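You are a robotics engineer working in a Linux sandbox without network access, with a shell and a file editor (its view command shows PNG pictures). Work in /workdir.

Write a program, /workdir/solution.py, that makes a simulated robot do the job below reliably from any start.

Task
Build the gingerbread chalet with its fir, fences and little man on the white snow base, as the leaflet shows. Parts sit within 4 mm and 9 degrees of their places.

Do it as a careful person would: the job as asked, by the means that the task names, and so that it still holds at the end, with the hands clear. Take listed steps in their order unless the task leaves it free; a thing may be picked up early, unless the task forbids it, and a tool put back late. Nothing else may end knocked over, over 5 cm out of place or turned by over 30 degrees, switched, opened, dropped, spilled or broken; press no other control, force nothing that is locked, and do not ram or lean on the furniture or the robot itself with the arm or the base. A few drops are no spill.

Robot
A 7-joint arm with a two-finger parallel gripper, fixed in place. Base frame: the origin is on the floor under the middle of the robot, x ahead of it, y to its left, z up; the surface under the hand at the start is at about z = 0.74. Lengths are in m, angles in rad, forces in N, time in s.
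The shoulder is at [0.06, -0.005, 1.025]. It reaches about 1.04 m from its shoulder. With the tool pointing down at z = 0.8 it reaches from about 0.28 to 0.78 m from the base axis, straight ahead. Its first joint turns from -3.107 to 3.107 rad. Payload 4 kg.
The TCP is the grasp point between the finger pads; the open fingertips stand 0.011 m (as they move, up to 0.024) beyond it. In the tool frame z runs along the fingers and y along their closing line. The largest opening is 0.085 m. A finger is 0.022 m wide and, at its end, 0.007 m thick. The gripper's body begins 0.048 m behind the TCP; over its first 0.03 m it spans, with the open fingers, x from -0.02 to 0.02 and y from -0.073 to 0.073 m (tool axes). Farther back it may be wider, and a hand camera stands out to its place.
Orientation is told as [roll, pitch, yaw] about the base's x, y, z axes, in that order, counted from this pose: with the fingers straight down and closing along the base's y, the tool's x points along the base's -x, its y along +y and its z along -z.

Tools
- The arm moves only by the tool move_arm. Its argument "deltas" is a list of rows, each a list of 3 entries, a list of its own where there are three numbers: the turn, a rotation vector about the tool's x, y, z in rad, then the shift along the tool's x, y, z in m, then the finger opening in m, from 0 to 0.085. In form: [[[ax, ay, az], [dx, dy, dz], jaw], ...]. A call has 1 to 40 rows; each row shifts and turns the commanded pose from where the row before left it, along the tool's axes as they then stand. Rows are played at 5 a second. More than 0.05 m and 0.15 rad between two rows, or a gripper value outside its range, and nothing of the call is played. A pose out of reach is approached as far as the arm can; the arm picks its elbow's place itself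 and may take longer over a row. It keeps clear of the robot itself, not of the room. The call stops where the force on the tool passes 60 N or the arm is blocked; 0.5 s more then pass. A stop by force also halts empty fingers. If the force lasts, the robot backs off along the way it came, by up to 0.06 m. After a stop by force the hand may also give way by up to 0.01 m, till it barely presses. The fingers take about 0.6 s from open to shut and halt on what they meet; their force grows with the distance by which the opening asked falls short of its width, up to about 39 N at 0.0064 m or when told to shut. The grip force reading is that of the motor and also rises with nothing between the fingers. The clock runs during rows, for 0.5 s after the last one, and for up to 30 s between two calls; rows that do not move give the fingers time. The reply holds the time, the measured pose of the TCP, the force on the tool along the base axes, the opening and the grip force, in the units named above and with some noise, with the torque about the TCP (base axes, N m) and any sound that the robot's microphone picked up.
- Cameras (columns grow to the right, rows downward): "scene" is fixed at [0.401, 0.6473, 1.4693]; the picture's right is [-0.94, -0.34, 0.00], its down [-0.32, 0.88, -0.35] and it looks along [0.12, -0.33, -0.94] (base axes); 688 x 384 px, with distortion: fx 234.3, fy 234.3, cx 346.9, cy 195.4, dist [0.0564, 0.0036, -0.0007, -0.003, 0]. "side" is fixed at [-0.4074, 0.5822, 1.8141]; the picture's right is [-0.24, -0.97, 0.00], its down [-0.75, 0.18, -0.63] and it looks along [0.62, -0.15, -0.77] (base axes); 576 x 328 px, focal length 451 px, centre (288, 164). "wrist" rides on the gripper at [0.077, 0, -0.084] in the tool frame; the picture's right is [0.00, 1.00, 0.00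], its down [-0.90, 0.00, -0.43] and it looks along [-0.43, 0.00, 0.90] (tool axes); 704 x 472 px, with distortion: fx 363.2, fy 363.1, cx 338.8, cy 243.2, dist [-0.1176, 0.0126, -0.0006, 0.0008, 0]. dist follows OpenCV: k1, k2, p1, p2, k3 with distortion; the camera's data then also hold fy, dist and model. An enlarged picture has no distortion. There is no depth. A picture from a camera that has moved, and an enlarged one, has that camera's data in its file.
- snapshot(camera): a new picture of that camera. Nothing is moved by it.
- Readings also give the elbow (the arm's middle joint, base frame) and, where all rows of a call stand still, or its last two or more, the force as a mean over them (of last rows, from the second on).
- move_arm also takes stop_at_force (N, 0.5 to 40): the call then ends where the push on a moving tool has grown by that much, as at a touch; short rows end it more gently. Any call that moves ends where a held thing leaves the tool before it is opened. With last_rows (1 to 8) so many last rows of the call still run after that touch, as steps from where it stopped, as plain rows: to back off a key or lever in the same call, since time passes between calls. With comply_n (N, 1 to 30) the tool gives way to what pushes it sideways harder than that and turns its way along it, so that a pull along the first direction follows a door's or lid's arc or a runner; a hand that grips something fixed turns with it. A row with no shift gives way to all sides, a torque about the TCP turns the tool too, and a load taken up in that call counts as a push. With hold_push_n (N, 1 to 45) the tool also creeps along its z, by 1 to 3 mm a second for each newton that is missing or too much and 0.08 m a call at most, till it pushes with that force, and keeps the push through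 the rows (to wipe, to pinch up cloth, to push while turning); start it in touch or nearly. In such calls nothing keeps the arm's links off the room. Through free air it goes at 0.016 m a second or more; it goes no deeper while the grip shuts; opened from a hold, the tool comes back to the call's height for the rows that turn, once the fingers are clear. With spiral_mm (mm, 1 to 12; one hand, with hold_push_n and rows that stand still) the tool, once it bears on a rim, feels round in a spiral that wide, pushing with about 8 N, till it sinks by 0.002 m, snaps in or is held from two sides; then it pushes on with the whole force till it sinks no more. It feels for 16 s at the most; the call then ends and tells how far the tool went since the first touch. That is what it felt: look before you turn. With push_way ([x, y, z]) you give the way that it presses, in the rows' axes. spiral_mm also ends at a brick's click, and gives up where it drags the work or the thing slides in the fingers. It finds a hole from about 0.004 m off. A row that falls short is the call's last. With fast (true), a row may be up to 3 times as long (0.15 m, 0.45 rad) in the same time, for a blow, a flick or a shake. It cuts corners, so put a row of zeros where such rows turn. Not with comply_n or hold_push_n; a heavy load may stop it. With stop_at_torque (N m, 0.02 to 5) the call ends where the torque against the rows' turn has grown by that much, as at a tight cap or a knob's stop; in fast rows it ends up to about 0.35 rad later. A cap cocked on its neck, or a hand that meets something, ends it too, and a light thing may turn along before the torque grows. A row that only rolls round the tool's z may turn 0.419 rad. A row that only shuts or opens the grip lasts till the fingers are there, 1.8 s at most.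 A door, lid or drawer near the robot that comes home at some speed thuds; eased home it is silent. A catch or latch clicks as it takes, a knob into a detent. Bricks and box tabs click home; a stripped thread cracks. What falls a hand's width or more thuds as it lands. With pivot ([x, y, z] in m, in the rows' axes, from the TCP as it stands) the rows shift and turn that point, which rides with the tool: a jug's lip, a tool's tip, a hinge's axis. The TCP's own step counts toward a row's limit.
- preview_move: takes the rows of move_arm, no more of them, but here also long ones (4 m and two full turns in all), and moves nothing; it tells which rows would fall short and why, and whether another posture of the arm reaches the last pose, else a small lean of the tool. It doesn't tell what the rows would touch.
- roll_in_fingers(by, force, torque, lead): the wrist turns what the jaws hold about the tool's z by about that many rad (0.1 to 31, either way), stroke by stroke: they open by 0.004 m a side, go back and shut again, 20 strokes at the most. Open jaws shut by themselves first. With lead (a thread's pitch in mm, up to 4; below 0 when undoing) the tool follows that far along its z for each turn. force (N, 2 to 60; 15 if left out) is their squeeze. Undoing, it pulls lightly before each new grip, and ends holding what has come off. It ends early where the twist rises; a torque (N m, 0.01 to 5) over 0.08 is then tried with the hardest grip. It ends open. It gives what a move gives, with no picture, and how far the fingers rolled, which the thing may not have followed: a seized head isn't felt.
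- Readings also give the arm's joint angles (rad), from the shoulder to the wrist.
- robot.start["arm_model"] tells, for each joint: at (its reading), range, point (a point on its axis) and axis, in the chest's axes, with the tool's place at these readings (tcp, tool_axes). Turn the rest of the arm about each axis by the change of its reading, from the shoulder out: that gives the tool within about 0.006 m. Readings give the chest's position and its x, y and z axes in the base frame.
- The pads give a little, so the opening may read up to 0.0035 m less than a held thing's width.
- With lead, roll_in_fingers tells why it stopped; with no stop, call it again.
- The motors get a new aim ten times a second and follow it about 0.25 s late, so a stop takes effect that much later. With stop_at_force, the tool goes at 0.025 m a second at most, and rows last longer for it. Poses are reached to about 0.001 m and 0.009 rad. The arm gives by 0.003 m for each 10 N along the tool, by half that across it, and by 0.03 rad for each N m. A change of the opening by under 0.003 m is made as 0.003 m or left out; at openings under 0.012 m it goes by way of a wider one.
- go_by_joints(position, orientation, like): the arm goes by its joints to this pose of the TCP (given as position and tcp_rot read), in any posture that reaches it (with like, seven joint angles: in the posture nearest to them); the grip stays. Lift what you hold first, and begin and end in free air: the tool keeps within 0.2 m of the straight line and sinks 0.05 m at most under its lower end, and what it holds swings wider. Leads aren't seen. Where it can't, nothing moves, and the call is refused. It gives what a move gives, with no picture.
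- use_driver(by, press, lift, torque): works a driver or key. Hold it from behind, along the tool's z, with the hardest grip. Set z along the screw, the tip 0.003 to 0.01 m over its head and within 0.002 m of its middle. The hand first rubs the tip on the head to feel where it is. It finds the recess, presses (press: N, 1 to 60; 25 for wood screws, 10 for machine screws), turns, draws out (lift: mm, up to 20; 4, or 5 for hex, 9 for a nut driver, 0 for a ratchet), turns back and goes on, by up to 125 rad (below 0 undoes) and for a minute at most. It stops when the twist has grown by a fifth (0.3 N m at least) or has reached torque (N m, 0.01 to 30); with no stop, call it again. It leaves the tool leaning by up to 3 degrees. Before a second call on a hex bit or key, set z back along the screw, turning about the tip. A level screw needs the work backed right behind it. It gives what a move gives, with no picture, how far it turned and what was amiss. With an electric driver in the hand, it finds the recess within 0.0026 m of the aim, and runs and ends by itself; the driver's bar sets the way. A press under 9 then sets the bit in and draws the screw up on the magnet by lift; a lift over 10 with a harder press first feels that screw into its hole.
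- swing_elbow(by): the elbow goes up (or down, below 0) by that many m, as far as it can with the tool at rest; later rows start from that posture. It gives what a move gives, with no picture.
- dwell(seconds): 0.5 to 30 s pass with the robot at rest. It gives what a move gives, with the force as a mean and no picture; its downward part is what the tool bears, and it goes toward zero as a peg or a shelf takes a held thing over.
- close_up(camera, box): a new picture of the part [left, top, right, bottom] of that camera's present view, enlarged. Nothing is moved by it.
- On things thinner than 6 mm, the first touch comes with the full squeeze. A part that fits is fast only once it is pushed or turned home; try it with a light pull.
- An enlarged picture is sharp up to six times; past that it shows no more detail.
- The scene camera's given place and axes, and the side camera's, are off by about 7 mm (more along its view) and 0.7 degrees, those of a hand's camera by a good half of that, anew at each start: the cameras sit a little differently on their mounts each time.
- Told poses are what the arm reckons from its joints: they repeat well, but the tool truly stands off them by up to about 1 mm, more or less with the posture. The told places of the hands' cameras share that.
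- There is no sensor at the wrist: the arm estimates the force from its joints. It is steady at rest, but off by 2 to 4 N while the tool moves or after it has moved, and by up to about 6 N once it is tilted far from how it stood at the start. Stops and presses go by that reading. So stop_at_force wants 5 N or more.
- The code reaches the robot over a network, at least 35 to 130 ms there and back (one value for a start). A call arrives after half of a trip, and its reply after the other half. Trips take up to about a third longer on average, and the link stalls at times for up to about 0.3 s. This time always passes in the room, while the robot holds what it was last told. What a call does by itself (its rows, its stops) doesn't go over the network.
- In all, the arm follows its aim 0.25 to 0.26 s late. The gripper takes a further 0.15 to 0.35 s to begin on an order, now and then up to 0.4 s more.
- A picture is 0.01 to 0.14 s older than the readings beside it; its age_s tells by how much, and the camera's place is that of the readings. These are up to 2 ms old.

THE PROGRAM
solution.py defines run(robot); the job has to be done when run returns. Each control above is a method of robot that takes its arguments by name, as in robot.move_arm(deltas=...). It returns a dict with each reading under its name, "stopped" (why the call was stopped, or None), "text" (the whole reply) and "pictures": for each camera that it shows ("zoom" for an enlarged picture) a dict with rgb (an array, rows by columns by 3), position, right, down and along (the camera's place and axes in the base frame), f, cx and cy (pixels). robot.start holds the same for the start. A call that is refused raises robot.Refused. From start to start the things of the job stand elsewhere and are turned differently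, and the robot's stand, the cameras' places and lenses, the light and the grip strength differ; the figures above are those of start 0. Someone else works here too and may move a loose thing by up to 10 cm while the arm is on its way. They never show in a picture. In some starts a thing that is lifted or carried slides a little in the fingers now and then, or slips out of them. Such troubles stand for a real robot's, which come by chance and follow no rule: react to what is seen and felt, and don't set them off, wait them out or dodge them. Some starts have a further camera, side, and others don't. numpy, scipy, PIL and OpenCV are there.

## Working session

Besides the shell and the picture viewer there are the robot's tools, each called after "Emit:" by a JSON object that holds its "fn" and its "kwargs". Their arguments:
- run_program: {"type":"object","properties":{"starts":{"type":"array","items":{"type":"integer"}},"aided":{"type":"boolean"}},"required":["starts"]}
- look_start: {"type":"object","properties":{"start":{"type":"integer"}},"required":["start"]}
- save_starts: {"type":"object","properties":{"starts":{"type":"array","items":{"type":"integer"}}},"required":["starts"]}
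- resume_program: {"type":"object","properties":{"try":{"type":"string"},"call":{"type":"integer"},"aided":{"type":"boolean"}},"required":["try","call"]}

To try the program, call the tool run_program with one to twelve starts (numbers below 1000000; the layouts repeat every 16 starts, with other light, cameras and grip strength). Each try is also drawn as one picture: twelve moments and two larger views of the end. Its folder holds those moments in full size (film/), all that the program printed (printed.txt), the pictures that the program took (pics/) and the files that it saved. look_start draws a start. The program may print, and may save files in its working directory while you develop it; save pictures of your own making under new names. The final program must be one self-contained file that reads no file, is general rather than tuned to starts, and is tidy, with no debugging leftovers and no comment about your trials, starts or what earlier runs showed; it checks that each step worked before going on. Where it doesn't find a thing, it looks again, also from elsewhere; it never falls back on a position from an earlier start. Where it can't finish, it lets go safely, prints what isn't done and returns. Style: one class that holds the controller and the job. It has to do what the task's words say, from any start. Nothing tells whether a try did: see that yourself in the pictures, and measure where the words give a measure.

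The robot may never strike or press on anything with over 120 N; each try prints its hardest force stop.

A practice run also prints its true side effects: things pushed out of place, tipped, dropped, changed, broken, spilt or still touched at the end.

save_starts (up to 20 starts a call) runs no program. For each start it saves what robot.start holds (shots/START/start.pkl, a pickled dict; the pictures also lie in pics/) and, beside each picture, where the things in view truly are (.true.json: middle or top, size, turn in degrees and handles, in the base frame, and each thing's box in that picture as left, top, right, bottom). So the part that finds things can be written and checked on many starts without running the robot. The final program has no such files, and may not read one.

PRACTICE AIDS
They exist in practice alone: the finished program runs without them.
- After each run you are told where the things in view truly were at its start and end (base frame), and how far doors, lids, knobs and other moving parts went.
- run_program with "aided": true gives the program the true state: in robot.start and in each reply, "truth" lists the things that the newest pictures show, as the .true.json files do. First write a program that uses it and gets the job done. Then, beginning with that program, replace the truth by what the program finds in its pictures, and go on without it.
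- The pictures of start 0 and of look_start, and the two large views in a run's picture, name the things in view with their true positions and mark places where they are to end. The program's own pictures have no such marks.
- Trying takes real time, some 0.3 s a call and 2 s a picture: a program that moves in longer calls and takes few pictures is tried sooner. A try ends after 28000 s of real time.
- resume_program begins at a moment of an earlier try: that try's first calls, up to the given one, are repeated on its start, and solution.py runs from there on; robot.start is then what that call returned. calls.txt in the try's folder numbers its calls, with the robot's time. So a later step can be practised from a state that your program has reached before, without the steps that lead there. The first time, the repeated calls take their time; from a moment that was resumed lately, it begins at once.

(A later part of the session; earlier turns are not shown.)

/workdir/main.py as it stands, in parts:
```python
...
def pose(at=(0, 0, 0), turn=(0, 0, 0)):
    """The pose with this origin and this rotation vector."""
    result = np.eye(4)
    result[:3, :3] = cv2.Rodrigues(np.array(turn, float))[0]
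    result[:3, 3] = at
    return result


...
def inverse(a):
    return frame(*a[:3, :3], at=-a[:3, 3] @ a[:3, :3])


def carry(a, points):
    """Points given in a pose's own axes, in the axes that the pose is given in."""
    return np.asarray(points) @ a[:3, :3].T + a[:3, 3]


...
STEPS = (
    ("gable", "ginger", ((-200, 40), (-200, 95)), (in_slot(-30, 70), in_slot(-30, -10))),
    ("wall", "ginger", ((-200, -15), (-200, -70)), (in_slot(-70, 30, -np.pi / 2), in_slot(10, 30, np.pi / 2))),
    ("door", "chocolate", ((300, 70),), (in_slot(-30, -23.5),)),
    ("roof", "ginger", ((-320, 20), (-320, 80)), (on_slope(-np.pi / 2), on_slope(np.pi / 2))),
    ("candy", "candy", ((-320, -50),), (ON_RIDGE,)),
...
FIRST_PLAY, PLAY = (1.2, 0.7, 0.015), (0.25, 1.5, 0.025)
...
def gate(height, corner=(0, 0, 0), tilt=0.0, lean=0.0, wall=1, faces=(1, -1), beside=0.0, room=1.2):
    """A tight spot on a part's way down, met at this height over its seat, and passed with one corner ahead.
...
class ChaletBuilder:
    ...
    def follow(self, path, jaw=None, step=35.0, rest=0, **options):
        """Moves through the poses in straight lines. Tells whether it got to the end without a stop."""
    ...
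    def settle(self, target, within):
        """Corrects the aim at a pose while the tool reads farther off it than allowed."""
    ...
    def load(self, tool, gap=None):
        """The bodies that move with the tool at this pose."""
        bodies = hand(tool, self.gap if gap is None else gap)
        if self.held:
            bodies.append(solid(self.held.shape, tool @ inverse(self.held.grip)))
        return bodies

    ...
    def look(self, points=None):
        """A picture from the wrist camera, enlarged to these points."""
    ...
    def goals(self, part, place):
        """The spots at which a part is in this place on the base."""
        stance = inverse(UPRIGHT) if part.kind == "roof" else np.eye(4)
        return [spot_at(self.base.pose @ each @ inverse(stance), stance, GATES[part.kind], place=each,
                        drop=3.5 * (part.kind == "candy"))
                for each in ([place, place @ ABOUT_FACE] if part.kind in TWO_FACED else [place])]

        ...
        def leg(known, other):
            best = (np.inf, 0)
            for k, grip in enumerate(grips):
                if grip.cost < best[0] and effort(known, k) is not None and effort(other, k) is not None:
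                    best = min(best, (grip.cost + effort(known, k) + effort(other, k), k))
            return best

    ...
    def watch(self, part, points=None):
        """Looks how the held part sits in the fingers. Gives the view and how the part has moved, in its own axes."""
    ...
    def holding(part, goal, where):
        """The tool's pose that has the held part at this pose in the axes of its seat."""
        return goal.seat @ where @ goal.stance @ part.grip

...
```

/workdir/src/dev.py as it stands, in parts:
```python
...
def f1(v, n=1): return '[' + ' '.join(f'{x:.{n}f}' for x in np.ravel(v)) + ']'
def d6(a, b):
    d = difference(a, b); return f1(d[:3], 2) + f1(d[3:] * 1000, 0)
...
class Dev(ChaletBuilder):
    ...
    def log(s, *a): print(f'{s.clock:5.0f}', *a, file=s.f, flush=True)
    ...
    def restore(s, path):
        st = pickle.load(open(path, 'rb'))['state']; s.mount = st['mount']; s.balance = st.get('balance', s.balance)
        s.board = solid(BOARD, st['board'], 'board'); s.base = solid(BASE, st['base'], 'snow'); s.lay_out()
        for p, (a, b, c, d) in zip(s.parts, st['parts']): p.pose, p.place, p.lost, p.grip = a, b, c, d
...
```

```bash
cd /workdir && cat src/dev.py src/exp5.py src/exp4.py mk.py; ls runs | tail -12; ls runs/034_start47 | head -30
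```

```text
import pickle, time, traceback
STOP_AFTER = None; START = 0
def f1(v, n=1): return '[' + ' '.join(f'{x:.{n}f}' for x in np.ravel(v)) + ']'
def d6(a, b):
    d = difference(a, b); return f1(d[:3], 2) + f1(d[3:] * 1000, 0)
def overlay(c, body, view):
    im = np.ascontiguousarray(view.rgb[:, :, ::-1]); e = c.edges(body, view, 1.2)
    if e:
        ok = (e.strength[:, abs(np.arange(-60, 61) * e.pitch[0, 0]) < max(.3, e.blur[0, 0])].max(1) > .25)
        for (u, v), g in zip(project(view, e.points), ok):
            cv2.circle(im, (int(u * 16), int(v * 16)), 24, (0, 255, 0) if g else (255, 0, 255), -1, cv2.LINE_AA, 4)
    return im
class Resumed:
    def __init__(s, robot):
        first = pickle.load(open(f'/workdir/shots/{START}/start.pkl', 'rb'))
        s.robot = robot; s.start = {**first, **robot.start, 'pictures': first['pictures']}
        s.wrist = robot.snapshot(camera='wrist'); s.start['pictures'] = {**first['pictures'], **s.wrist['pictures']}
    def __getattr__(s, n): return getattr(s.robot, n)
NAMES = dict(gable='gable', wall='wall', door='door', roof='roof', candy='candy', lower_fir='split top', upper_fir='split foot', fence='fence', man='man')
class Spy:
    def __init__(s, robot): s.robot = robot
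    def close_up(s, **k): s.last = s.robot.close_up(**k); return s.last
    def __getattr__(s, n): return getattr(s.robot, n)
class Dev(ChaletBuilder):
    def __init__(s, robot):
        s.f = open('log.txt', 'w'); s.nfit = s.nlook = 0; s.clock = 0; s.truth = {}; s.ncall = -1; s.t0 = time.time()
        if 'arm_model' not in robot.start or 'wrist' not in robot.start.get('pictures', {}):
            robot = Resumed(robot)
        s.told(robot.start) if robot.start.get('truth') and not setattr(s, 'held', None) else None
        super().__init__(Spy(robot))
    def log(s, *a): print(f'{s.clock:5.0f}', *a, file=s.f, flush=True)
    def read(s, r):
        super().read(r); s.clock = r['clock']; s.reply = r; s.see(r)
        t = r.get('text', '')
        if r.get('stopped') and 'as much as was asked' not in r['stopped'] or r.get('sound') or 'sound' in t.lower() or 'heard' in t.lower(): s.log('TEXT', r.get('stopped'), '|', r.get('sound'), [l for l in t.split('\n') if 'sound' in l.lower() or 'heard' in l.lower()])
    def see(s, r): s.ncall += 1
    def told(s, r):
        things = r.get('truth') or []
        if isinstance(things, dict): things = things.get('things', [])
        for t in things:
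            at = 1000 * np.array(t.get('centre') or t.get('middle')); seen = s.truth.setdefault(t['name'], [])
            if s.held and NAMES[s.held.kind] in t['name']:
                mid = carry(s.tool @ inverse(s.held.grip), s.held.shape.middle)
                if np.linalg.norm(at - mid) < 25:
                    s.log('   TRUE held off', f1((at - mid) @ (s.tool @ inverse(s.held.grip))[:3, :3]), 'in tool', f1(carry(inverse(s.tool), at)), t['yaw'], t['tilt']); continue
            if not any(np.linalg.norm(at - p) < 2.5 for p in seen):
                if s.nlook > 0: s.log('   TRUE new', t['name'], f1(at, 0), t.get('yaw'), t.get('tilt'))
                seen.append(at)
    def view_of(s, picture, where=None):
        v = ChaletBuilder.view_of(picture, where); v.rgb = np.asarray(picture['rgb']); return v
    def look(s, points=None):
        v = super().look(points); s.ncall += 1; s.nlook += 1; v.n = s.nlook; s.told(s.robot.last)
        cv2.imwrite(f'L{v.n:03d}.png', v.rgb[:, :, ::-1]); return v
    def follow(s, path, jaw=None, step=35.0, rest=0, **o):
        ok = super().follow(path, jaw, step, rest, **o)
        if not ok or VERBOSE:
            s.log(f' mv c{s.ncall}', ok, f1(s.tool[:3, 3]), 'err', (f1(s.tool[:3, 3] - path[-1][:3, 3]) + f1(1000 * difference(path[-1], s.tool)[3:], 0)) if path else '', 'F', f1(s.force), f'gap {s.gap:.1f}', s.reply.get('finger_force'), o)
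        return ok
    def state(s):
        return dict(board=s.board and s.board.pose, base=s.base and s.base.pose, parts=[(p.pose, p.place, p.lost, p.grip) for p in s.parts], rails=[r.pose for r in s.rails], mount=s.mount, **({'trim': s.held.trim.copy()} if s.held else {}), balance=s.balance, held=([k for k, p in enumerate(s.parts) if p is s.held] + [None])[0])
    def restore(s, path):
        st = pickle.load(open(path, 'rb'))['state']; s.mount = st['mount']; s.balance = st.get('balance', s.balance)
        s.board = solid(BOARD, st['board'], 'board'); s.base = solid(BASE, st['base'], 'snow'); s.lay_out()
        for p, (a, b, c, d) in zip(s.parts, st['parts']): p.pose, p.place, p.lost, p.grip = a, b, c, d
    def fit(s, body, views, spread, reach, pivot=(0, 0, 0)):
        name = 'base' if body is s.base else 'board' if body is s.board else body.kind
        who = name if name in ('base', 'board') else [k for k, p in enumerate(s.parts) if p is body][0]
        s.nfit += 1; before = body.pose
        pickle.dump(dict(state=s.state(), who=who, spread=spread, reach=reach, pivot=pivot, views=[dict(n=v.n, pose=v.pose, focal=v.focal, centre=v.centre, tool=v.tool, gap=s.gap) for v in views]), open(f'F{s.nfit:03d}.pk', 'wb'))
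        r = super().fit(body, views, spread, reach, pivot)
        n = sum(len(e.points) for e in (s.edges(body, v, 1.2) for v in views) if e)
        s.log(f'fit{s.nfit} L{[v.n for v in views]} {name}{"*" if body is s.held else ""} {r:.2f}/{n}', d6(before, body.pose))
        if views: cv2.imwrite(f'F{s.nfit:03d}.jpg', overlay(s, body, views[0]))
        return r
    def filled(s, body, views):
        r = super().filled(body, views); s.log(f'  filled {r:.2f}'); return r
    def calibrate(s):
        m = s.mount; super().calibrate(); s.log('mount', d6(m, s.mount), 'base', f1(s.base.pose[:3, 3]), 'balance', f1(s.balance, 2))
    def settle(s, target, within):
        n = s.ncall; r = super().settle(target, within); s.log(' settle', s.ncall - n, f1(s.tool[:3, 3] - target[:3, 3]), f1(1000 * difference(target, s.tool)[3:], 0), 'F', f1(s.force)); return r
    def grasp(s, part, width):
        s.gr = []; r = super().grasp(part, width); s.log(' grasp', r, *s.gr); return r
    def set_jaw(s, jaw):
        super().set_jaw(jaw); s.gr = getattr(s, 'gr', []) + [f'{s.gap:.1f}/{s.squeeze:.1f}'] * int(s.squeeze > .3)
    def thread(s, part, goal, tight):
        s.log(f' THREAD c{s.ncall}', tight.height); r = super().thread(part, goal, tight); s.log(' THREAD ->', r); return r
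    def watch(s, part, points=None):
        r = super().watch(part, points); s.log(f' watch', d6(np.eye(4), r[1]), 'F', f1(s.force), f'{s.gap:.1f}/{s.squeeze:.1f}'); return r
    def went_in(s, part, goal, path):
        r = super().went_in(part, goal, path)
        now = inverse(goal.seat) @ s.tool @ inverse(part.grip) @ inverse(goal.stance)
        s.log(' went_in', r, d6(np.eye(4), now)); return r
    def find_at(s, part, where, sure=False):
        r = super().find_at(part, where, sure); s.log(f'FIND c{s.ncall}', part.kind, r, f'{s.apart(part, where):.2f}', d6(where, part.pose)); return r
    def pick(s, part, plan, sure):
        g = plan.grip; s.log(f'PICK c{s.ncall}', part.kind, f1(g[:3, 3], 0), f1(g[:3, 2], 2), f1(g[:3, 0], 2), f'cost {plan.cost:.2f}', plan.goal.place is not None, f'real {time.time() - s.t0:.0f}')
        r = super().pick(part, plan, sure); s.log('PICK ->', r); return r
    def put(s, part, goal):
        s.log(f'PUT c{s.ncall}', part.kind, goal.place is not None); r = super().put(part, goal); s.log('PUT ->', r)
        if STOP_AFTER == part.kind: raise KeyboardInterrupt
        return r
    def bring(s, part, place):
        r = super().bring(part, place); s.log(f'BRING c{s.ncall}', part.kind, r); return r
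VERBOSE = False
def run(robot):
    c = Dev(robot)
    try: c.build()
    except KeyboardInterrupt: pass
    except Exception: c.log(traceback.format_exc()); print(traceback.format_exc()[-600:])
    c.log('END', f'real {time.time() - c.t0:.0f}')

START = 47
def run(robot):
    c = Dev(robot); path = '/workdir/runs/034_start47/F090.pk'; c.restore(path); st = pickle.load(open(path, 'rb'))['state']
    part = c.held = c.parts[st['held']]; part.trim = st['trim']; part.play, part.support = PLAY, 0.8
    c.jaw, c.adrift = 27.2, False
    goal = c.goals(part, STEPS[2][3][0])[0]; g0 = part.grip.copy(); crops = []
    def report(tag):
        c.follow([], rest=2)
        tool = inverse(goal.seat) @ c.tool @ inverse(g0)
        v = c.look(carry(goal.seat, [(-24, 12, -12), (24, 12, 12), (0, 30, 0)]))
        im = np.ascontiguousarray(v.rgb[:, :, ::-1]); im = np.uint8(255 * (im / 255) ** .7)
        p = project(v, carry(c.tool @ inverse(g0), [(-14, 20, 4), (-14, 0, 4), (14, 0, 4), (14, 20, 4)]))
        cv2.polylines(im, [np.int32(p * 16)], False, (0, 255, 255), 1, cv2.LINE_AA, 4); cv2.putText(im, str(tag), (5, 30), 0, 1, (0, 0, 255), 2)
        crops.append(cv2.resize(im, (470, 316)))
        print(tag, d6(np.eye(4), tool), 'corners', f1(carry(tool, [(14, 0, 4), (-14, 0, 4)]), 1), 'F', f1(c.force @ goal.seat[:3, :3]))
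    approach, passage = c.threading(part, goal, goal.gates[0], np.zeros(3))
    c.follow(approach, step=8, stop_at_force=12); c.settle(approach[-1], 0.5); report('appr')
    for k, tool in enumerate(passage):
        if k and tool is passage[k - 1]: continue
        c.follow([tool], step=3, stop_at_force=10); report(k)
    crops += [crops[0] * 0] * (-len(crops) % 4)
    cv2.imwrite('crops.png', np.vstack([np.hstack(crops[k:k + 4]) for k in range(0, len(crops), 4)]))

START = 45
def run(robot):
    c = Dev(robot); path = '/workdir/runs/034_start45/F180.pk'; c.restore(path); st = pickle.load(open(path, 'rb'))['state']
    part = c.held = c.parts[st['held']]; part.trim = st['trim']; part.play, part.support = PLAY, 0.8
    c.jaw, c.adrift = 7.25, False
    lower = [p for p in c.parts if p.kind == 'lower_fir'][0]
    place = [pl for k, _, _, pl in STEPS if k == 'upper_fir'][0][0]
    goal = min(c.goals(part, place), key=lambda g: np.linalg.norm(difference(g.seat, c.tool @ inverse(part.grip))[3:]))
    g0 = part.grip.copy(); low0 = c.base.pose @ lower.place
    def report(tag):
        c.follow([], rest=3)
        view, _ = c.watch(part, c.outline_of(lower))
        lower.pose = low0; r = c.fit(lower, [view], (0.5, 0.3, 0.5, 0.03, 0.03, 0.02), 3)
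        now = inverse(goal.seat) @ c.tool @ inverse(part.grip)
        tool = inverse(goal.seat) @ c.tool @ inverse(g0)
        print(tag, 'tool', d6(np.eye(4), tool), 'part', d6(np.eye(4), now), 'F', f1(c.force @ goal.seat[:3, :3]), f'grip {c.squeeze:.1f}', 'low', d6(low0, lower.pose), f'{r:.2f}')
    def go(x, y, z, **o):
        return c.follow([goal.seat @ pose((x, y, z)) @ g0], **o)
    def go(x, y, z, **o):
        return c.follow([goal.seat @ pose((x, y, z)) @ part.grip], **o)
    go(0.8, 66, 3, step=3); go(0.8, 39.5, 3, step=3); go(0.8, 35, 0, step=3); go(0.8, 16, 0, step=3, stop_at_force=8); report('16')
    for x in (0.8, 0.3, 1.3, -0.2, 1.8, -0.7, 2.3, -1.2):
        go(x, 16, 0, step=3); c.settle(goal.seat @ pose((x, 16, 0)) @ part.grip, 0.3)
        go(x, 7, 0, step=3, stop_at_force=6); report(f'x {x} {bool(c.stopped)}')
        go(x, 16, 0, step=3)
import sys
main=''.join(open('src/'+f).read() for f in ('a_geo.py','b_cls.py','c_job.py'))
open('main.py','w').write(main)
extra=''.join(open('src/'+f+'.py').read() for f in sys.argv[1:])
open('solution.py','w').write(main+extra)
034_start42
034_start43
034_start44
034_start45
034_start46
034_start47
036_start45
037_start45
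038_start45
039_start45
040_start45
041_start47
F001.jpg
F001.pk
F002.jpg
F002.pk
F003.jpg
F003.pk
F004.jpg
F004.pk
F005.jpg
F005.pk
F006.jpg
F006.pk
F007.jpg
F007.pk
F008.jpg
F008.pk
F009.jpg
F009.pk
F010.jpg
F010.pk
F011.jpg
F011.pk
F012.jpg
F012.pk
F013.jpg
F013.pk
F014.jpg
F014.pk
F015.jpg
F015.pk
```

```bash
cd /workdir && sed -n 272,358p src/b_cls.py; grep -n "door" runs/034_start47/log.txt | head -60 | cut -c1-170
```

```text
        others = [other for other in self.scene() if other is not body]
        bodies = [body] + others + view.hand
        probes = unit(np.vstack([points + outward * by for by in (-0.8, 0.05, 1.0)]) - eye)
        which, far = (found.reshape(3, -1) for found in first_hits(bodies, eye, probes))
        behind = which[2]
        if held:  # it may stand higher in a slot than is thought, and show more
            sunk = [solid(other.shape, shifted(other.pose, -4.5 * UP)) for other in others]
            which, far = (found.reshape(3, -1) for found in first_hits([body] + sunk + view.hand, eye, probes))
        colours = np.array([other.colour or body.colour for other in bodies])
        tones = np.array([COLOURS[colour] for colour in colours]) + 12.0
        own = np.where(mark[:, None], shape.tone[index], tones[0])
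        contrast = 2 * (own - tones[behind]) / (own + tones[behind])
        weights = contrast - np.where(mark & (behind == 0), 0.5, 0.93)[:, None] * contrast.mean(1, keepdims=True)
        keep = ((which[0] == 0) | mark) & (far[1] > depth - 1) & (corner | contrast.any(1))
        keep &= (far[2] > depth - 1) | (corner | mark) & (which[2] == 0)
        if body.colour == "cream":  # it takes on the colour of its surroundings, so any edge may be its own
            weights[~mark] = 0
        elif body.colour == "candy":  # all that its red and white share is that they are no more green than blue
            weights = np.outer(contrast[:, 2] - contrast[:, 1], (0, -1, 1))
        elif body.colour == "chocolate":  # its dark outline is lost over a slot and against the gable
            keep &= mark | (colours[behind] != "ginger") & (not held or (keep & mark).sum() < 20)
        rounding = np.clip(dot(outward, side + cap) / (1 + dot(side, cap)) - 1, 0, 0.38)
        inset = shape.bevel * rounding * (border & ~rim) - (body.trim[index] if held else 0)
        expected = (dot(weights, contrast) * np.where(mark, 0.65, 1))[keep]
        return Record(index=index[keep], points=(points - outward * inset[:, None])[keep], along=along[keep],
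                      outward=outward[keep], depth=depth[keep], weights=weights[keep], expected=expected,
                      trust=np.clip(expected / 0.4, 0.4, 1))

    def edges(self, body, view, reach):
        """A body's outline in a view, and how well the picture's edges beside each of its points suit it."""
        edges = self.outline(body, view)
        if not len(edges.points):
            return None
        blur = max(1.2 * np.median(edges.depth) / view.focal, reach / 14, 0.12)
        offsets, pitch = np.linspace(-reach - 3 * blur, reach + 3 * blur, 121, retstep=True)
        line = edges.points[:, None] + offsets[:, None] * edges.outward[:, None]
        light = sum(sample(view.light, project(view, line + by * edges.along[:, None])) for by in (-0.6, 0, 0.6))
        width = blur / pitch
        sides = np.clip(np.arange(121) + np.rint([[-2.5 * width], [2.5 * width]]).astype(int), 0, 120)
        inner, outer = gaussian_filter1d(light, width / 2, axis=1)[:, sides].swapaxes(0, 1)
        change = -5.8 * width * gaussian_filter1d(light, width, axis=1, order=1) / (inner + outer)
        plain = np.linalg.norm(change - 0.6 * change.mean(2, keepdims=True), axis=2) / 0.17
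        if body.colour == "cream":  # what is on the inner side of its edges is warmer than snow or a slot
            plain *= inner @ (self.balance * (1, 0, -1.04)) > 0
        expected = np.maximum(edges.expected, 0.03)[:, None]
        edges.strength = strength = np.where(expected > 0.03, dot(change, edges.weights[:, None]) / expected, plain)
        before, after = np.roll(strength, 1, 1), np.roll(strength, -1, 1)
        peaks = (strength > 0.25) & (strength >= before) & (strength > after)
        bend = np.where(peaks, 2 * strength - before - after, 1.0)
        edges.offsets = offsets + peaks * (after - before) / (2 * bend) * pitch
        edges.peaks = peaks * np.minimum(strength / 0.6, 1)
        edges.pitch, edges.blur = np.full((len(line), 1), pitch), np.full((len(line), 1), blur)
        return edges

    @staticmethod
    def nearest_edges(edges, expected, slack):
        """For each point of an outline, the offset and the merit of the edge that suits an expected offset best."""
        merit = edges.peaks * np.exp(-0.5 * ((edges.offsets - expected) / slack) ** 2)
        best = np.arange(len(merit)), merit.argmax(1)
        return edges.offsets[best], merit[best]

    def scatter(self, shape, count):
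        """Points at random within a shape."""
        points = self.random.uniform(shape.low, shape.high, (4 * count, 3))
        return points[covers(shape, points)][:count]

    def filled(self, body, views):
        """How much of where the views should show a body has its colour, and not that of what lies behind it."""
        points, votes = carry(body.pose, self.scatter(body.shape, 300)), []
        for view in views:
            others = [other for other in self.scene() if other is not body]
            eye, pixels = view.pose[:3, 3], project(view, points)
            rays, tints = unit(points - eye), tint([COLOURS[other.colour] for other in others + [body]])
            tints *= (0, 1, 0) if body.colour == "candy" else 1
            behind = tints[first_hits(others, eye, rays)[0]]
            seen = tint(sample(view.light, pixels[None])[0] * self.balance - 12)
            keep = (first_hits([body] + others + view.hand, eye, rays)[0] == 0) & in_picture(view, pixels)
            keep &= np.linalg.norm(behind - tints[-1], axis=1) > 0.25
            votes += list(dot(seen - (behind + tints[-1]) / 2, tints[-1] - behind)[keep] > 0)
        return np.mean(votes) if len(votes) > 25 else 1.0

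    def fit(self, body, views, spread, reach, pivot=(0, 0, 0)):
        """Moves a body till its outline lies on the views' edges; gives the share of the outline that does.

        The spread tells how far off it may be along and about its own axes, the reach how far its edges may be.
        """
181:  318 PICK c225 door [0 51 13] [0.00 -0.94 -0.34] [0.00 -0.34 0.94] cost 0.76 True real 382
182:  339 fit80 L[42] door 0.99/111 [0.66 -0.12 0.33][-5 -2 0]
187:  350 PUT c240 door True
188:  372 fit81 L[43] door* 0.90/49 [-0.14 0.00 -0.00][0 0 1]
189:  372 fit82 L[43] door* 0.82/49 [0.00 0.03 -0.01][-2 0 0]
192:  378 fit84 L[44] door* 0.99/49 [0.01 0.00 -0.00][-0 -0 -1]
193:  378 fit85 L[44] door* 0.96/49 [-0.00 -0.07 -0.02][0 -0 -0]
196:  380 fit87 L[45] door* 0.99/49 [0.04 -0.00 0.00][-0 0 1]
197:  380 fit88 L[45] door* 0.96/49 [0.00 -0.06 0.09][-3 0 0]
202:  389 fit90 L[46] door* 0.81/49 [-0.04 0.00 -0.00][-0 -0 -2]
203:  389 fit91 L[46] door* 0.96/49 [-0.00 1.22 -0.10][2 0 -0]
207:  391 fit92 L[47] door* 0.41/49 [-0.03 0.00 0.00][-0 0 -0]
208:  391 fit93 L[47] door* 0.96/49 [0.00 8.19 -0.33][10 -0 0]
212:  393 PUT c258 door True
213:  396 fit94 L[48] door* 1.00/49 [-0.00 -0.00 0.00][0 0 0]
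214:  396 fit95 L[48] door* 0.93/49 [0.00 0.14 -0.09][5 0 0]
217:  401 fit97 L[49] door* 0.92/49 [0.01 0.00 -0.00][-0 -0 -0]
218:  401 fit98 L[49] door* 0.89/49 [-0.00 -0.14 0.09][-5 -0 -0]
221:  403 fit100 L[50] door* 0.99/49 [0.02 0.00 0.00][0 0 -0]
222:  403 fit101 L[50] door* 0.90/49 [-0.00 0.03 -0.11][5 0 -0]
227:  411 fit103 L[51] door* 0.94/49 [0.00 -0.00 0.00][0 0 0]
228:  411 fit104 L[51] door* 0.97/49 [0.00 -0.33 -0.10][2 0 0]
232:  412 fit105 L[52] door* 0.35/49 [0.07 0.00 -0.00][0 -0 -1]
233:  412 fit106 L[52] door* 0.90/49 [-0.00 4.05 -0.33][14 -0 -0]
237:  414 PUT c272 door False
238:  436 fit107 L[53] door* 0.87/49 [0.00 -0.00 -0.00][0 0 0]
239:  436 fit108 L[53] door* 0.97/49 [-0.00 -0.37 -0.03][2 -0 -0]
241:  442 fit109 L[54] door* 0.79/49 [0.01 0.00 -0.00][0 0 0]
242:  442 fit110 L[54] door* 0.97/49 [0.00 -0.02 -0.01][1 0 0]
244:  444 fit111 L[55] door* 0.84/49 [0.01 0.00 0.00][0 -0 0]
245:  444 fit112 L[55] door* 0.89/49 [0.00 0.03 -0.01][0 -0 0]
249:  449 fit113 L[56] door* 0.83/49 [0.03 -0.00 0.00][-0 -0 -0]
250:  449 fit114 L[56] door* 0.92/49 [-0.00 -0.08 -0.00][-1 -0 -0]
254:  451 fit115 L[57] door* 0.82/49 [-0.00 -0.00 -0.00][-0 0 -0]
255:  451 fit116 L[57] door* 1.00/49 [0.00 0.44 -0.22][11 0 0]
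259:  455 fit117 L[58] door 0.09/114 [0.69 -0.47 1.71][-0 -2 9]
261:  455 FIND c291 door False 0.00 [0.00 0.00 0.00][0 0 0]
262:  456 fit118 L[59] door 0.07/114 [1.02 -0.59 1.50][1 -3 9]
264:  456 FIND c293 door False 0.00 [0.00 0.00 0.00][0 0 0]
265:  498 fit119 L[62, 63, 64] door 0.40/407 [2.45 0.77 2.45][-55 -115 114]
267:  498 fit120 L[62, 63, 64] door 0.42/386 [5.51 -2.10 -7.84][179 -229 130]
269:  498 fit121 L[62, 63, 64] door 0.40/407 [1.08 0.71 -1.08][61 143 60]
271:  498 fit122 L[62, 63, 64] door 0.34/376 [5.41 0.84 -10.15][117 -264 105]
273:  498 fit123 L[62, 63, 64] door 0.79/389 [5.47 -0.69 2.71][11 425 171]
275:  498 fit124 L[62, 63, 64] door 0.78/389 [4.38 -1.81 -0.23][76 -133 182]
277:  498 fit125 L[62, 63, 64] door 0.78/388 [1.40 -0.36 0.40][-138 -187 139]
279:  498 fit126 L[62, 63, 64] door 0.38/407 [-0.16 0.82 4.94][-146 313 99]
281:  498 fit127 L[62, 63, 64] door 0.79/389 [6.43 -1.27 -0.69][-43 106 272]
283:  498 fit128 L[62, 63, 64] door 0.79/389 [5.10 -0.27 2.13][-246 372 236]
285:  498 fit129 L[62, 63, 64] door 0.79/390 [2.51 -0.22 -0.16][287 234 67]
287:  498 fit130 L[62, 63, 64] door 0.80/390 [2.75 1.49 -3.27][406 -50 78]
289:  498 fit131 L[62, 63, 64] door 0.17/371 [3.31 -1.32 -5.37][96 77 85]
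291:  498 fit132 L[62, 63, 64] door 0.40/398 [3.11 -2.38 -3.37][-191 -121 98]
293:  506 fit133 L[65] door 0.80/130 [-1.61 0.26 -1.03][-7 43 -24]
295:  506 FIND c320 door True 0.40 [-1.61 0.26 -1.03][-7 43 -24]
296:  506 PICK c320 door [0 29 -22] [-0.00 -0.00 1.00] [0.00 -1.00 -0.00] cost 11.29 False real 746
297:  545 fit134 L[66] door 0.85/130 [-1.26 0.60 0.02][1 1 -13]
302:  556 PUT c334 door False
303:  563 fit135 L[67] door* 0.99/47 [0.13 0.00 0.00][-0 -0 1]
304:  563 fit136 L[67] door* 0.88/47 [0.00 -0.08 0.05][-5 -0 0]
```

```bash
cd /workdir && cat > src/exp6.py <<'EOF'

START = 47
def run(robot):
    c = Dev(robot); path = '/workdir/runs/034_start47/F090.pk'; c.restore(path); st = pickle.load(open(path, 'rb'))['state']
    part = c.held = c.parts[st['held']]; part.trim = st['trim']; part.play, part.support = PLAY, 0.8
    c.jaw, c.adrift = 27.2, False
    goal = c.goals(part, STEPS[2][3][0])[0]; g0 = part.grip.copy(); crops = []
    def report(tag):
        c.follow([], rest=2)
        view, moved = c.watch(part)
        tool = inverse(goal.seat) @ c.tool @ inverse(g0); now = inverse(goal.seat) @ c.tool @ inverse(part.grip)
        v = c.look(carry(goal.seat, [(-24, 12, -12), (24, 12, 12), (0, 30, 0)]))
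        im = np.ascontiguousarray(v.rgb[:, :, ::-1]); im = np.uint8(255 * (im / 255) ** .7)
        cv2.putText(im, str(tag), (5, 30), 0, 1, (0, 0, 255), 2)
        crops.append(cv2.resize(im, (350, 236)))
        print(tag, 'tool', d6(np.eye(4), tool), 'part', d6(np.eye(4), now), 'F', f1(c.force @ goal.seat[:3, :3]))
    def go(x, y, z, **o):
        return c.follow([goal.seat @ pose((x, y, z)) @ part.grip], **o)
    for x, z in ((0, 0), (0, 0.7), (0, -0.7), (0.7, 0), (-0.7, 0), (0, 1.3), (0, -1.3), (1.3, 0), (-1.3, 0), (0, 1.9), (0, -1.9), (1.9, 0)):
        go(x, 15, z, step=3); c.settle(goal.seat @ pose((x, 15, z)) @ part.grip, 0.25)
        go(x, 8.5, z, step=3, stop_at_force=6); report(f'{x} {z} {bool(c.stopped)}')
        go(x, 15, z, step=3)
    crops += [crops[0] * 0] * (-len(crops) % 4)
    cv2.imwrite('crops.png', np.vstack([np.hstack(crops[k:k + 4]) for k in range(0, len(crops), 4)]))
EOF
python3 mk.py dev exp6
```

```text
(no output)
```

Emit:
{"fn": "resume_program", "kwargs": {"try": "034_start47", "call": 250}}

```text
start 47: the program ran to its end; ended at 465 s after 112 calls; force stops 0; side effects: chalet door is still touched; picture: runs/042_start47/film.png
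truly, at the start (base frame, m): snow base middle [0.442, 0.484, 0.765], turned -45.0 degrees; gingerbread gable middle [0.322, 0.647, 0.805], turned -45.0 degrees; gingerbread wall middle [0.244, 0.569, 0.781], turned -45.0 degrees; gingerbread roof middle [0.223, 0.718, 0.791], turned -45.0 degrees; white chocolate fence middle [0.619, 0.237, 0.772], turned -45.0 degrees; gingerbread gable middle [0.361, 0.686, 0.805], turned -45.0 degrees; gingerbread wall middle [0.283, 0.608, 0.781], turned -45.0 degrees; gingerbread roof middle [0.265, 0.76, 0.791], turned -45.0 degrees; white chocolate fence middle [0.658, 0.276, 0.772], turned -45.0 degrees; candy stick middle [0.173, 0.668, 0.766], turned -116.0 degrees; chocolate door middle [0.697, 0.315, 0.779], turned -45.0 degrees; fir half with a split top middle [0.594, 0.375, 0.79], turned -45.0 degrees; fir half with a split foot middle [0.633, 0.414, 0.799], turned -45.0 degrees; gingerbread man middle [0.534, 0.315, 0.787], turned -45.0 degrees; chalet board middle [0.435, 0.477, 0.752], turned -45.0 degrees
truly, at the end (base frame, m): snow base middle [0.442, 0.484, 0.765], turned -45.0 degrees; gingerbread gable middle [0.413, 0.499, 0.819], turned -45.0 degrees; gingerbread wall middle [0.47, 0.499, 0.795], turned -135.0 degrees; gingerbread roof middle [0.223, 0.718, 0.791], turned -45.0 degrees; gingerbread gable middle [0.471, 0.555, 0.819], turned -45.0 degrees; gingerbread wall middle [0.414, 0.555, 0.795], turned -135.0 degrees; gingerbread roof middle [0.265, 0.76, 0.791], turned -45.0 degrees; white chocolate fence middle [0.658, 0.276, 0.772], turned -45.0 degrees; candy stick middle [0.173, 0.668, 0.766], turned -125.0 degrees; chocolate door middle [0.405, 0.488, 0.809], turned -45.0 degrees;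 fir half with a split top middle [0.594, 0.375, 0.79], turned -45.0 degrees; fir half with a split foot middle [0.633, 0.414, 0.799], turned -45.0 degrees; chalet board middle [0.435, 0.477, 0.752], turned -45.0 degrees; chalet leaflet middle [0.699, 0.639, 0.873], turned -45.0 degrees
0 0 False tool [-0.15 8.63 0.28][5 -1 -1] part [-0.12 8.86 0.42][1 -1 -2] F [-1.3 0.6 1.5]
0 0.7 False tool [-0.18 8.51 0.97][4 -0 -3] part [-0.11 8.68 1.09][1 -0 -3] F [-0.1 1.3 1.3]
0 -0.7 False tool [-0.81 9.84 -1.39][6 -0 -1] part [-0.80 11.90 -1.24][3 -0 -2] F [0.6 5.4 -1.3]
0.7 0 False tool [-0.06 6.13 -0.50][5 1 -3] part [-0.06 8.46 -0.15][-5 1 -5] F [-0.8 1.8 -0.6]
-0.7 0 False tool [0.10 7.80 -1.10][10 -2 6] part [-0.03 10.46 -0.62][-3 -2 1] F [1.3 4.5 0.6]
0 1.3 False tool [0.09 6.36 0.55][15 -2 1] part [0.16 8.73 0.86][8 -2 2] F [0.1 1.5 -1.8]
0 -1.3 True tool [0.71 7.74 -1.97][13 -2 1] part [0.67 11.60 -1.58][4 -2 1] F [0.1 0.2 -0.0]
1.3 0 False tool [1.01 4.90 0.23][3 1 -3] part [0.86 8.79 0.67][-9 1 -7] F [-0.4 0.5 0.7]
-1.3 0 False tool [-1.04 6.00 -0.68][10 -2 -2] part [-1.26 11.37 -0.22][-2 -2 -8] F [-0.1 3.8 0.5]
0 1.9 False tool [-0.35 4.87 1.11][8 0 -2] part [-0.41 12.05 1.53][-2 0 -4] F [0.2 2.5 0.2]
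0 -1.9 False tool [-0.28 2.07 -2.36][8 -1 -2] part [-0.33 11.42 -1.98][-1 -1 -4] F [-0.5 3.5 1.1]
1.9 0 False tool [1.17 -0.67 0.54][5 -0 -3] part [1.07 8.58 0.90][-5 -0 -7] F [-0.9 0.2 1.1]
```

```bash
cd /workdir && cat > t40.py <<'EOF'
import re,glob,sys,collections,numpy as np
rows=collections.defaultdict(list)
for f in sorted(sum([glob.glob(f'runs/{r}_start*/log.txt') for r in sys.argv[1:]],[])):
    kind=None;h=None;onb=None;last=None;w=None
    for l in open(f):
        m=re.search(r'PUT c\d+ (\w+) (\w+)',l)
        if m: kind,onb=m.group(1),m.group(2)=='True';h=None
        m=re.search(r'THREAD c\d+ ([\d.]+)',l)
        if m: h=float(m.group(1))
        if 'THREAD ->' in l: h=None
        m=re.search(r'watch \[([^\]]*)\]\[([^\]]*)\] F \[([^\]]*)\]',l)
        if m: w=[float(x) for x in m.group(1).split()]
        m=re.search(r'went_in (\w+) \[([^\]]*)\]\[([^\]]*)\]',l)
        if m:
            x,y,z=map(float,m.group(2).split())
            rows[(kind,onb,h)].append((y-(h-3.5 if h else .5),m.group(1)=='True',f[5:16],x,z))
for k,v in rows.items():
    ok=np.array([a[0] for a in v if a[1]])
    print(k,len(v),'ok pct',np.percentile(ok,[0,50,90,100]).round(1) if len(ok) else '', 'big',[(round(a[0],1),a[2]) for a in v if a[1] and a[0]>1.2],'fail',[(round(a[0],1),a[2]) for a in v if not a[1]])
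EOF
python3 t40.py 033 034 | sed 's/_start/s/g' | cut -c1-420
```

```text
('gable', True, 12.0) 56 ok pct [-1.4  0.   0.5  1.2] big [(1.2, '033s35')] fail [(-0.3, '033s30'), (-1.2, '033s31'), (-0.1, '033s33'), (0.2, '034s41')]
('gable', True, None) 52 ok pct [-0.7  0.1  0.5  0.7] big [] fail [(2.8, '033s28'), (3.6, '033s28'), (4.7, '033s31'), (2.2, '034s44')]
('wall', True, 88.0) 55 ok pct [-1.5 -0.3  0.1  0.7] big [] fail [(-1.0, '033s25'), (-1.8, '033s25'), (-4.3, '034s43'), (-4.3, '034s46'), (-3.7, '034s46')]
('wall', True, 72.0) 50 ok pct [-2.5 -0.2  0.2  0.4] big [] fail []
('wall', True, 12.0) 50 ok pct [-0.9  0.1  0.9  1.7] big [(1.7, '033s35'), (1.4, '034s39')] fail []
('wall', True, None) 50 ok pct [-0.9 -0.2  0.4  1.1] big [] fail [(1.0, '033s34'), (1.3, '034s39')]
('door', True, 12.0) 30 ok pct [-1.5  0.4  1.5  2.9] big [(1.7, '033s29'), (2.0, '034s38'), (1.5, '034s38'), (2.9, '034s47'), (1.5, '034s47')] fail [(3.1, '033s33')]
('door', True, None) 29 ok pct [-0.9  0.1  0.5  0.5] big [] fail [(8.5, '034s38'), (8.8, '034s38'), (9.2, '034s47'), (6.1, '034s47'), (7.5, '034s47'), (5.5, '034s47')]
('roof', True, 11.5) 48 ok pct [-1.  -0.1  0.4  0.8] big [] fail []
('roof', True, None) 48 ok pct [-0.9  0.   0.5  0.9] big [] fail []
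('roof', False, 8.0) 32 ok pct [-1.5 -0.3  0.3  0.9] big [] fail []
('roof', False, None) 32 ok pct [-0.9 -0.2  0.4  1.2] big [] fail []
('candy', True, None) 24 ok pct [2.8 3.2 3.9 4.2] big [(2.9, '033s24'), (3.0, '033s25'), (3.0, '033s26'), (3.1, '033s27'), (4.0, '033s28'), (3.3, '033s29'), (3.5, '033s30'), (3.2, '033s31'), (3.8, '033s32'), (3.0, '033s33'), (3.2, '033s34'), (2.9, '033s35'), (3.4, '034s36'), (3.4, '034s37'), (3.6, '034s38'), (3.1, '034s39'), (3.4, '034s40'), (3.2, '034s41'), (3.0, '034s42'), (3.3, '034s43'), (3.2, '034s44'), (3.1, '0
('lower_fir', True, 12.0) 24 ok pct [-0.7  0.3  0.8  1.2] big [] fail []
('lower_fir', True, None) 24 ok pct [-0.7  0.   0.4  0.7] big [] fail []
('upper_fir', True, 76.0) 30 ok pct [-1.2 -0.1  0.5  3.1] big [(3.1, '034s41')] fail [(1.9, '033s35'), (5.1, '033s35'), (1.4, '033s35'), (0.5, '034s41')]
('upper_fir', True, 70.0) 27 ok pct [-1.  -0.2  0.4  0.5] big [] fail [(5.1, '033s35'), (7.2, '034s41')]
('upper_fir', True, 32.0) 28 ok pct [-0.7  0.2  0.8  1.4] big [(1.4, '034s36')] fail [(2.9, '033s28'), (-0.0, '033s33'), (1.9, '034s41'), (-0.8, '034s45')]
('upper_fir', True, 12.0) 26 ok pct [-0.8  0.   0.7  1.1] big [] fail [(1.4, '033s32'), (1.3, '034s37')]
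('upper_fir', True, None) 24 ok pct [-0.6  0.   1.2  4.4] big [(4.4, '033s28'), (2.8, '033s35'), (1.4, '034s41')] fail [(-0.5, '033s32')]
('fence', True, 12.0) 49 ok pct [-0.6  0.3  0.8  1.7] big [(1.7, '033s31')] fail []
('fence', True, None) 49 ok pct [-1.5 -0.5  0.2  1.6] big [(1.6, '033s35')] fail [(4.2, '033s31')]
('man', True, 12.0) 27 ok pct [-0.5  0.4  0.9  1.2] big [] fail [(0.4, '033s24'), (0.6, '034s38'), (0.7, '034s41')]
('man', True, None) 24 ok pct [-1.  -0.1  0.4  0.8] big [] fail []
('gable', False, 8.0) 1 ok pct [0.6 0.6 0.6 0.6] big [] fail []
('gable', False, None) 1 ok pct [0.6 0.6 0.6 0.6] big [] fail []
('fence', False, 8.0) 1 ok pct [1.1 1.1 1.1 1.1] big [] fail []
('fence', False, None) 1 ok pct [0.2 0.2 0.2 0.2] big [] fail []
('upper_fir', True, 43.0) 12 ok pct [-0.4 -0.   1.1  1.5] big [(1.2, '034s41'), (1.5, '034s45')] fail []
('door', False, 8.0) 2 ok pct [-0.3  0.1  0.3  0.4] big [] fail []
('door', False, None) 5 ok pct [-0.4  0.6  1.9  2.2] big [(2.2, '034s47'), (1.2, '034s47')] fail [(3.7, '034s38')]
('upper_fir', False, 8.0) 1 ok pct [-0.4 -0.4 -0.4 -0.4] big [] fail []
('upper_fir', False, None) 1 ok pct [-0.1 -0.1 -0.1 -0.1] big [] fail []
```

```bash
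cd /workdir && cat > src/exp7.py <<'EOF'

START = 47
CUR = [(1.4, 0.7, -1, 1, 1), (1.6, 0.5, -1, 0, 1), (1.6, 0.25, 0.5, 0, 1), (3.0, 0.15, 0.35, 0, 0)]
A = [(1.6, 0, 0.5, 0, 1), (3.0, 0, 0.35, 0, 0)]
B = [(1.6, -1, 0.5, 1, 1), (3.0, -1, 0.35, 1, 0), (3.0, 0.3, 0.2, 1, 0), (3.5, 0.4, 0, 0, 0)]
def run(robot):
    c = Dev(robot); path = '/workdir/runs/034_start47/F090.pk'; c.restore(path); st = pickle.load(open(path, 'rb'))['state']
    part = c.held = c.parts[st['held']]; part.trim = st['trim']; part.play, part.support = PLAY, 0.8
    c.jaw, c.adrift = 27.2, False
    goal = c.goals(part, STEPS[2][3][0])[0]; g0 = part.grip.copy()
    def trial(mid, tl, x, z, tip=-1):
        tight = gate(12, (14, 0, 4), tl, 0.3); corner = tight.corner * (tip, 1, 1); aside = np.array([x, 0, z])
        towards = 1.2 * np.sign([tip * tl, 0, 1])
        def dipped(depth, along, across, tilt, lean):
            at = corner + aside + (0, 12 - depth, 0) + towards * (along, 0, across)
            turn = pose(turn=(lean * tight.lean, 0, 0)) @ pose(turn=(0, 0, -tip * tilt * tight.tilt))
            return c.holding(part, goal, pose(at) @ turn @ pose(-corner))
        stages = np.array([(-3, 0, 0, 0, 0), (-3, -1, -1, 1, 1), (1.4, -1, -1, 1, 1)] + mid + [(5, 0, 0, 0, 0)]); legs = []
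        for before, after in zip(stages, stages[1:]):
            count = int(abs(after - before) @ (0.4, 0, 0, 20 * tight.tilt, 20 * tight.lean)) + 1
            legs.append([dipped(*stage) for stage in np.linspace(before, after, count + 1)[1:]])
        approach, passage = [dipped(*stages[0])] + legs[0], [tool for leg in legs[1:] for tool in leg + leg[-1:]]
        c.follow(approach, step=8, stop_at_force=12); c.settle(approach[-1], 0.3)
        c.follow(passage, step=3, stop_at_force=10); stop = bool(c.stopped)
        c.follow([], rest=2); view, moved = c.watch(part)
        now = inverse(goal.seat) @ c.tool @ inverse(part.grip)
        print(x, z, 'STOP' * stop, 'part', d6(np.eye(4), now), 'moved', d6(np.eye(4), moved), 'F', f1(c.force @ goal.seat[:3, :3]), f'{c.squeeze:.1f}')
        c.follow([c.holding(part, goal, pose((0, 15, 0)))], step=3); c.watch(part)
    for x, z in ((0.4, 0.4), (-0.2, 0.4), (1.0, 0.4), (0.4, -0.6), (0.4, 1.4), (-0.7, 0.4), (1.5, 0.4), (-0.2, -0.6), (-1.2, 0.4), (0.4, -1.3), (0.4, 2.1)):
        trial(B, 0.16, x, z)
EOF
python3 mk.py dev exp7
```

```text
(no output)
```

Emit:
{"fn": "resume_program", "kwargs": {"try": "034_start47", "call": 250}}

```text
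start 47: the program ran to its end; ended at 526 s after 103 calls; force stops 0; side effects: chalet door is still touched; picture: runs/043_start47/film.png
truly, at the start (base frame, m): snow base middle [0.442, 0.484, 0.765], turned -45.0 degrees; gingerbread gable middle [0.322, 0.647, 0.805], turned -45.0 degrees; gingerbread wall middle [0.244, 0.569, 0.781], turned -45.0 degrees; gingerbread roof middle [0.223, 0.718, 0.791], turned -45.0 degrees; white chocolate fence middle [0.619, 0.237, 0.772], turned -45.0 degrees; gingerbread gable middle [0.361, 0.686, 0.805], turned -45.0 degrees; gingerbread wall middle [0.283, 0.608, 0.781], turned -45.0 degrees; gingerbread roof middle [0.265, 0.76, 0.791], turned -45.0 degrees; white chocolate fence middle [0.658, 0.276, 0.772], turned -45.0 degrees; candy stick middle [0.173, 0.668, 0.766], turned -116.0 degrees; chocolate door middle [0.697, 0.315, 0.779], turned -45.0 degrees; fir half with a split top middle [0.594, 0.375, 0.79], turned -45.0 degrees; fir half with a split foot middle [0.633, 0.414, 0.799], turned -45.0 degrees; gingerbread man middle [0.534, 0.315, 0.787], turned -45.0 degrees; chalet board middle [0.435, 0.477, 0.752], turned -45.0 degrees
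truly, at the end (base frame, m): snow base middle [0.442, 0.484, 0.765], turned -45.0 degrees; gingerbread gable middle [0.414, 0.499, 0.819], turned -45.0 degrees; gingerbread wall middle [0.47, 0.499, 0.795], turned -135.0 degrees; gingerbread roof middle [0.223, 0.718, 0.791], turned -45.0 degrees; gingerbread gable middle [0.471, 0.555, 0.819], turned -45.0 degrees; gingerbread wall middle [0.414, 0.556, 0.795], turned -135.0 degrees; gingerbread roof middle [0.265, 0.76, 0.791], turned -45.0 degrees; white chocolate fence middle [0.658, 0.276, 0.772], turned -45.0 degrees; candy stick middle [0.173, 0.668, 0.766], turned -124.0 degrees; chocolate door middle [0.404, 0.489, 0.81], turned -45.0 degrees; fir half with a split top middle [0.594, 0.375, 0.79], turned -45.0 degrees; fir half with a split foot middle [0.633, 0.414, 0.799], turned -45.0 degrees; chalet board middle [0.435, 0.477, 0.752], turned -45.0 degrees; chalet leaflet middle [0.699, 0.639, 0.873], turned -45.0 degrees
0.4 0.4  part [0.94 7.50 0.34][2 0 3] moved [0.14 -0.12 0.13][-3 -0 3] F [-0.3 1.5 0.6] 2.9
-0.2 0.4  part [0.38 7.28 -0.26][1 1 6] moved [0.39 -0.38 0.17][-4 -0 6] F [0.1 1.1 -0.1] 3.5
1.0 0.4  part [0.34 7.16 -0.08][4 1 -8] moved [-0.35 -0.15 -0.00][-1 0 -7] F [-0.8 0.8 1.0] 3.4
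0.4 -0.6  part [0.37 7.90 -1.10][-6 -1 -6] moved [-0.09 0.07 0.31][-8 0 -3] F [-0.4 0.1 1.0] 2.9
0.4 1.4  part [0.59 6.20 0.11][11 1 2] moved [-0.02 -0.52 -0.18][6 -0 -1] F [-0.8 -0.6 0.6] 3.3
-0.7 0.4  part [-0.96 11.15 -0.65][16 -1 2] moved [-0.03 2.92 -0.41][11 0 -0] F [-0.5 2.4 1.1] 3.1
1.5 0.4  part [0.67 10.41 -0.50][11 -3 1] moved [0.01 1.61 -0.22][6 -0 -0] F [-1.4 3.0 1.3] 2.9
-0.2 -0.6  part [-0.29 7.55 -0.50][-1 1 7] moved [0.12 0.93 -0.01][-0 -0 3] F [-0.9 0.2 0.9] 3.0
-1.2 0.4  part [-0.95 5.38 0.39][11 1 6] moved [0.20 -1.54 -0.16][5 -0 3] F [-0.5 1.5 -1.2] 3.8
0.4 -1.3  part [1.02 7.08 -1.21][-6 -1 3] moved [0.10 0.27 0.24][-8 -0 -2] F [1.2 1.1 0.5] 2.5
0.4 2.1  part [0.76 9.19 1.81][9 -2 -2] moved [-0.06 1.46 -0.11][4 0 -1] F [0.6 0.6 1.3] 3.3
```

```bash
cd /workdir && grep -h "PICK c.* fence" runs/03[34]_start*/log.txt | awk '{print $5,$6,$7,$8,$9,$10,$11,$12,$13}' | sort | uniq -c | sort -rn | head -12; grep -h "PICK c.* door" runs/03[34]_start*/log.txt | awk '{print $5,$6,$7,$8,$9,$10,$11,$12,$13}' | sort | uniq -c | sort -rn | head; for s in 033_start28 033_start31 034_start44; do echo $s; grep -B12 -m1 -E "went_in False \[[^]]* [2-5]\.[0-9]+ " runs/$s/log.txt | grep -E "watch|went_in|settle" | cut -c1-120; done
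```

```text
     45 [0 40 0] [0.00 -1.00 0.00] [0.00 0.00 -1.00]
      3 [0 40 2] [0.00 -0.98 -0.17] [0.00 -0.17 0.98]
      1 [0 40 0] [0.00 -1.00 0.00] [-0.00 0.00 1.00]
     18 [0 51 13] [0.00 -0.94 -0.34] [0.00 -0.34 0.94]
      3 [0 54 14] [0.00 -0.94 -0.34] [0.00 -0.34 0.94]
      3 [0 52 10] [0.00 -0.98 -0.17] [0.00 0.17 -0.98]
      1 [0 54 11] [0.00 -0.94 -0.34] [0.00 -0.34 0.94]
      1 [0 51 13] [0.00 -0.94 -0.34] [0.00 0.34 -0.94]
      1 [0 48 12] [0.00 -0.94 -0.34] [0.00 -0.34 0.94]
      1 [0 41 -21] [-0.00 -0.77 0.64] [-0.00 0.64 0.77]
      1 [0 29 -22] [-0.00 -0.00 1.00] [0.00 -1.00 -0.00]
033_start28
  184  watch [-0.46 0.04 0.09][-1 -0 -6] F [1.6 -0.5 0.1] 9.5/5.0
  188  settle 2 [0.2 -0.1 0.4] [1 2 -4] F [0.2 0.6 -0.3]
  194  watch [1.23 0.39 -0.11][1 -1 16] F [-0.1 1.1 -0.3] 9.5/5.1
  194  went_in True [0.73 9.33 -0.82][4 0 17]
  196  watch [1.70 1.83 0.06][-1 0 25] F [-0.2 0.5 -0.6] 9.5/4.6
  196  went_in False [1.79 3.26 -0.28][-2 2 24]
033_start31
  152  settle 4 [0.2 -0.4 0.1] [-0 4 -0] F [0.0 1.1 -1.4]
  158  watch [-0.47 -0.81 0.14][-2 1 -7] F [0.5 -0.4 -1.4] 9.6/4.7
  158  went_in True [-0.12 7.65 -0.41][-3 -0 -5]
  159  watch [-8.95 2.34 0.27][-4 -0 -131] F [2.0 -2.9 3.4] 9.6/5.4
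  159  went_in False [-6.98 5.17 -0.18][-4 -2 -130]
034_start44
  169  watch [0.06 0.02 0.16][-2 0 1] F [-1.0 0.2 -0.3] 9.6/3.0
  175  settle 4 [-0.3 -0.2 0.6] [-0 -1 -1] F [-0.1 -1.2 -1.5]
  181  watch [-0.20 -0.16 -0.01][1 -1 -3] F [-0.4 0.8 -0.9] 9.6/4.2
  181  went_in True [-0.00 9.02 0.24][4 1 -3]
  182  watch [1.20 1.77 0.16][-3 0 18] F [-0.1 1.5 -0.4] 9.6/3.1
  182  went_in False [1.82 2.70 0.08][-6 1 20]
```

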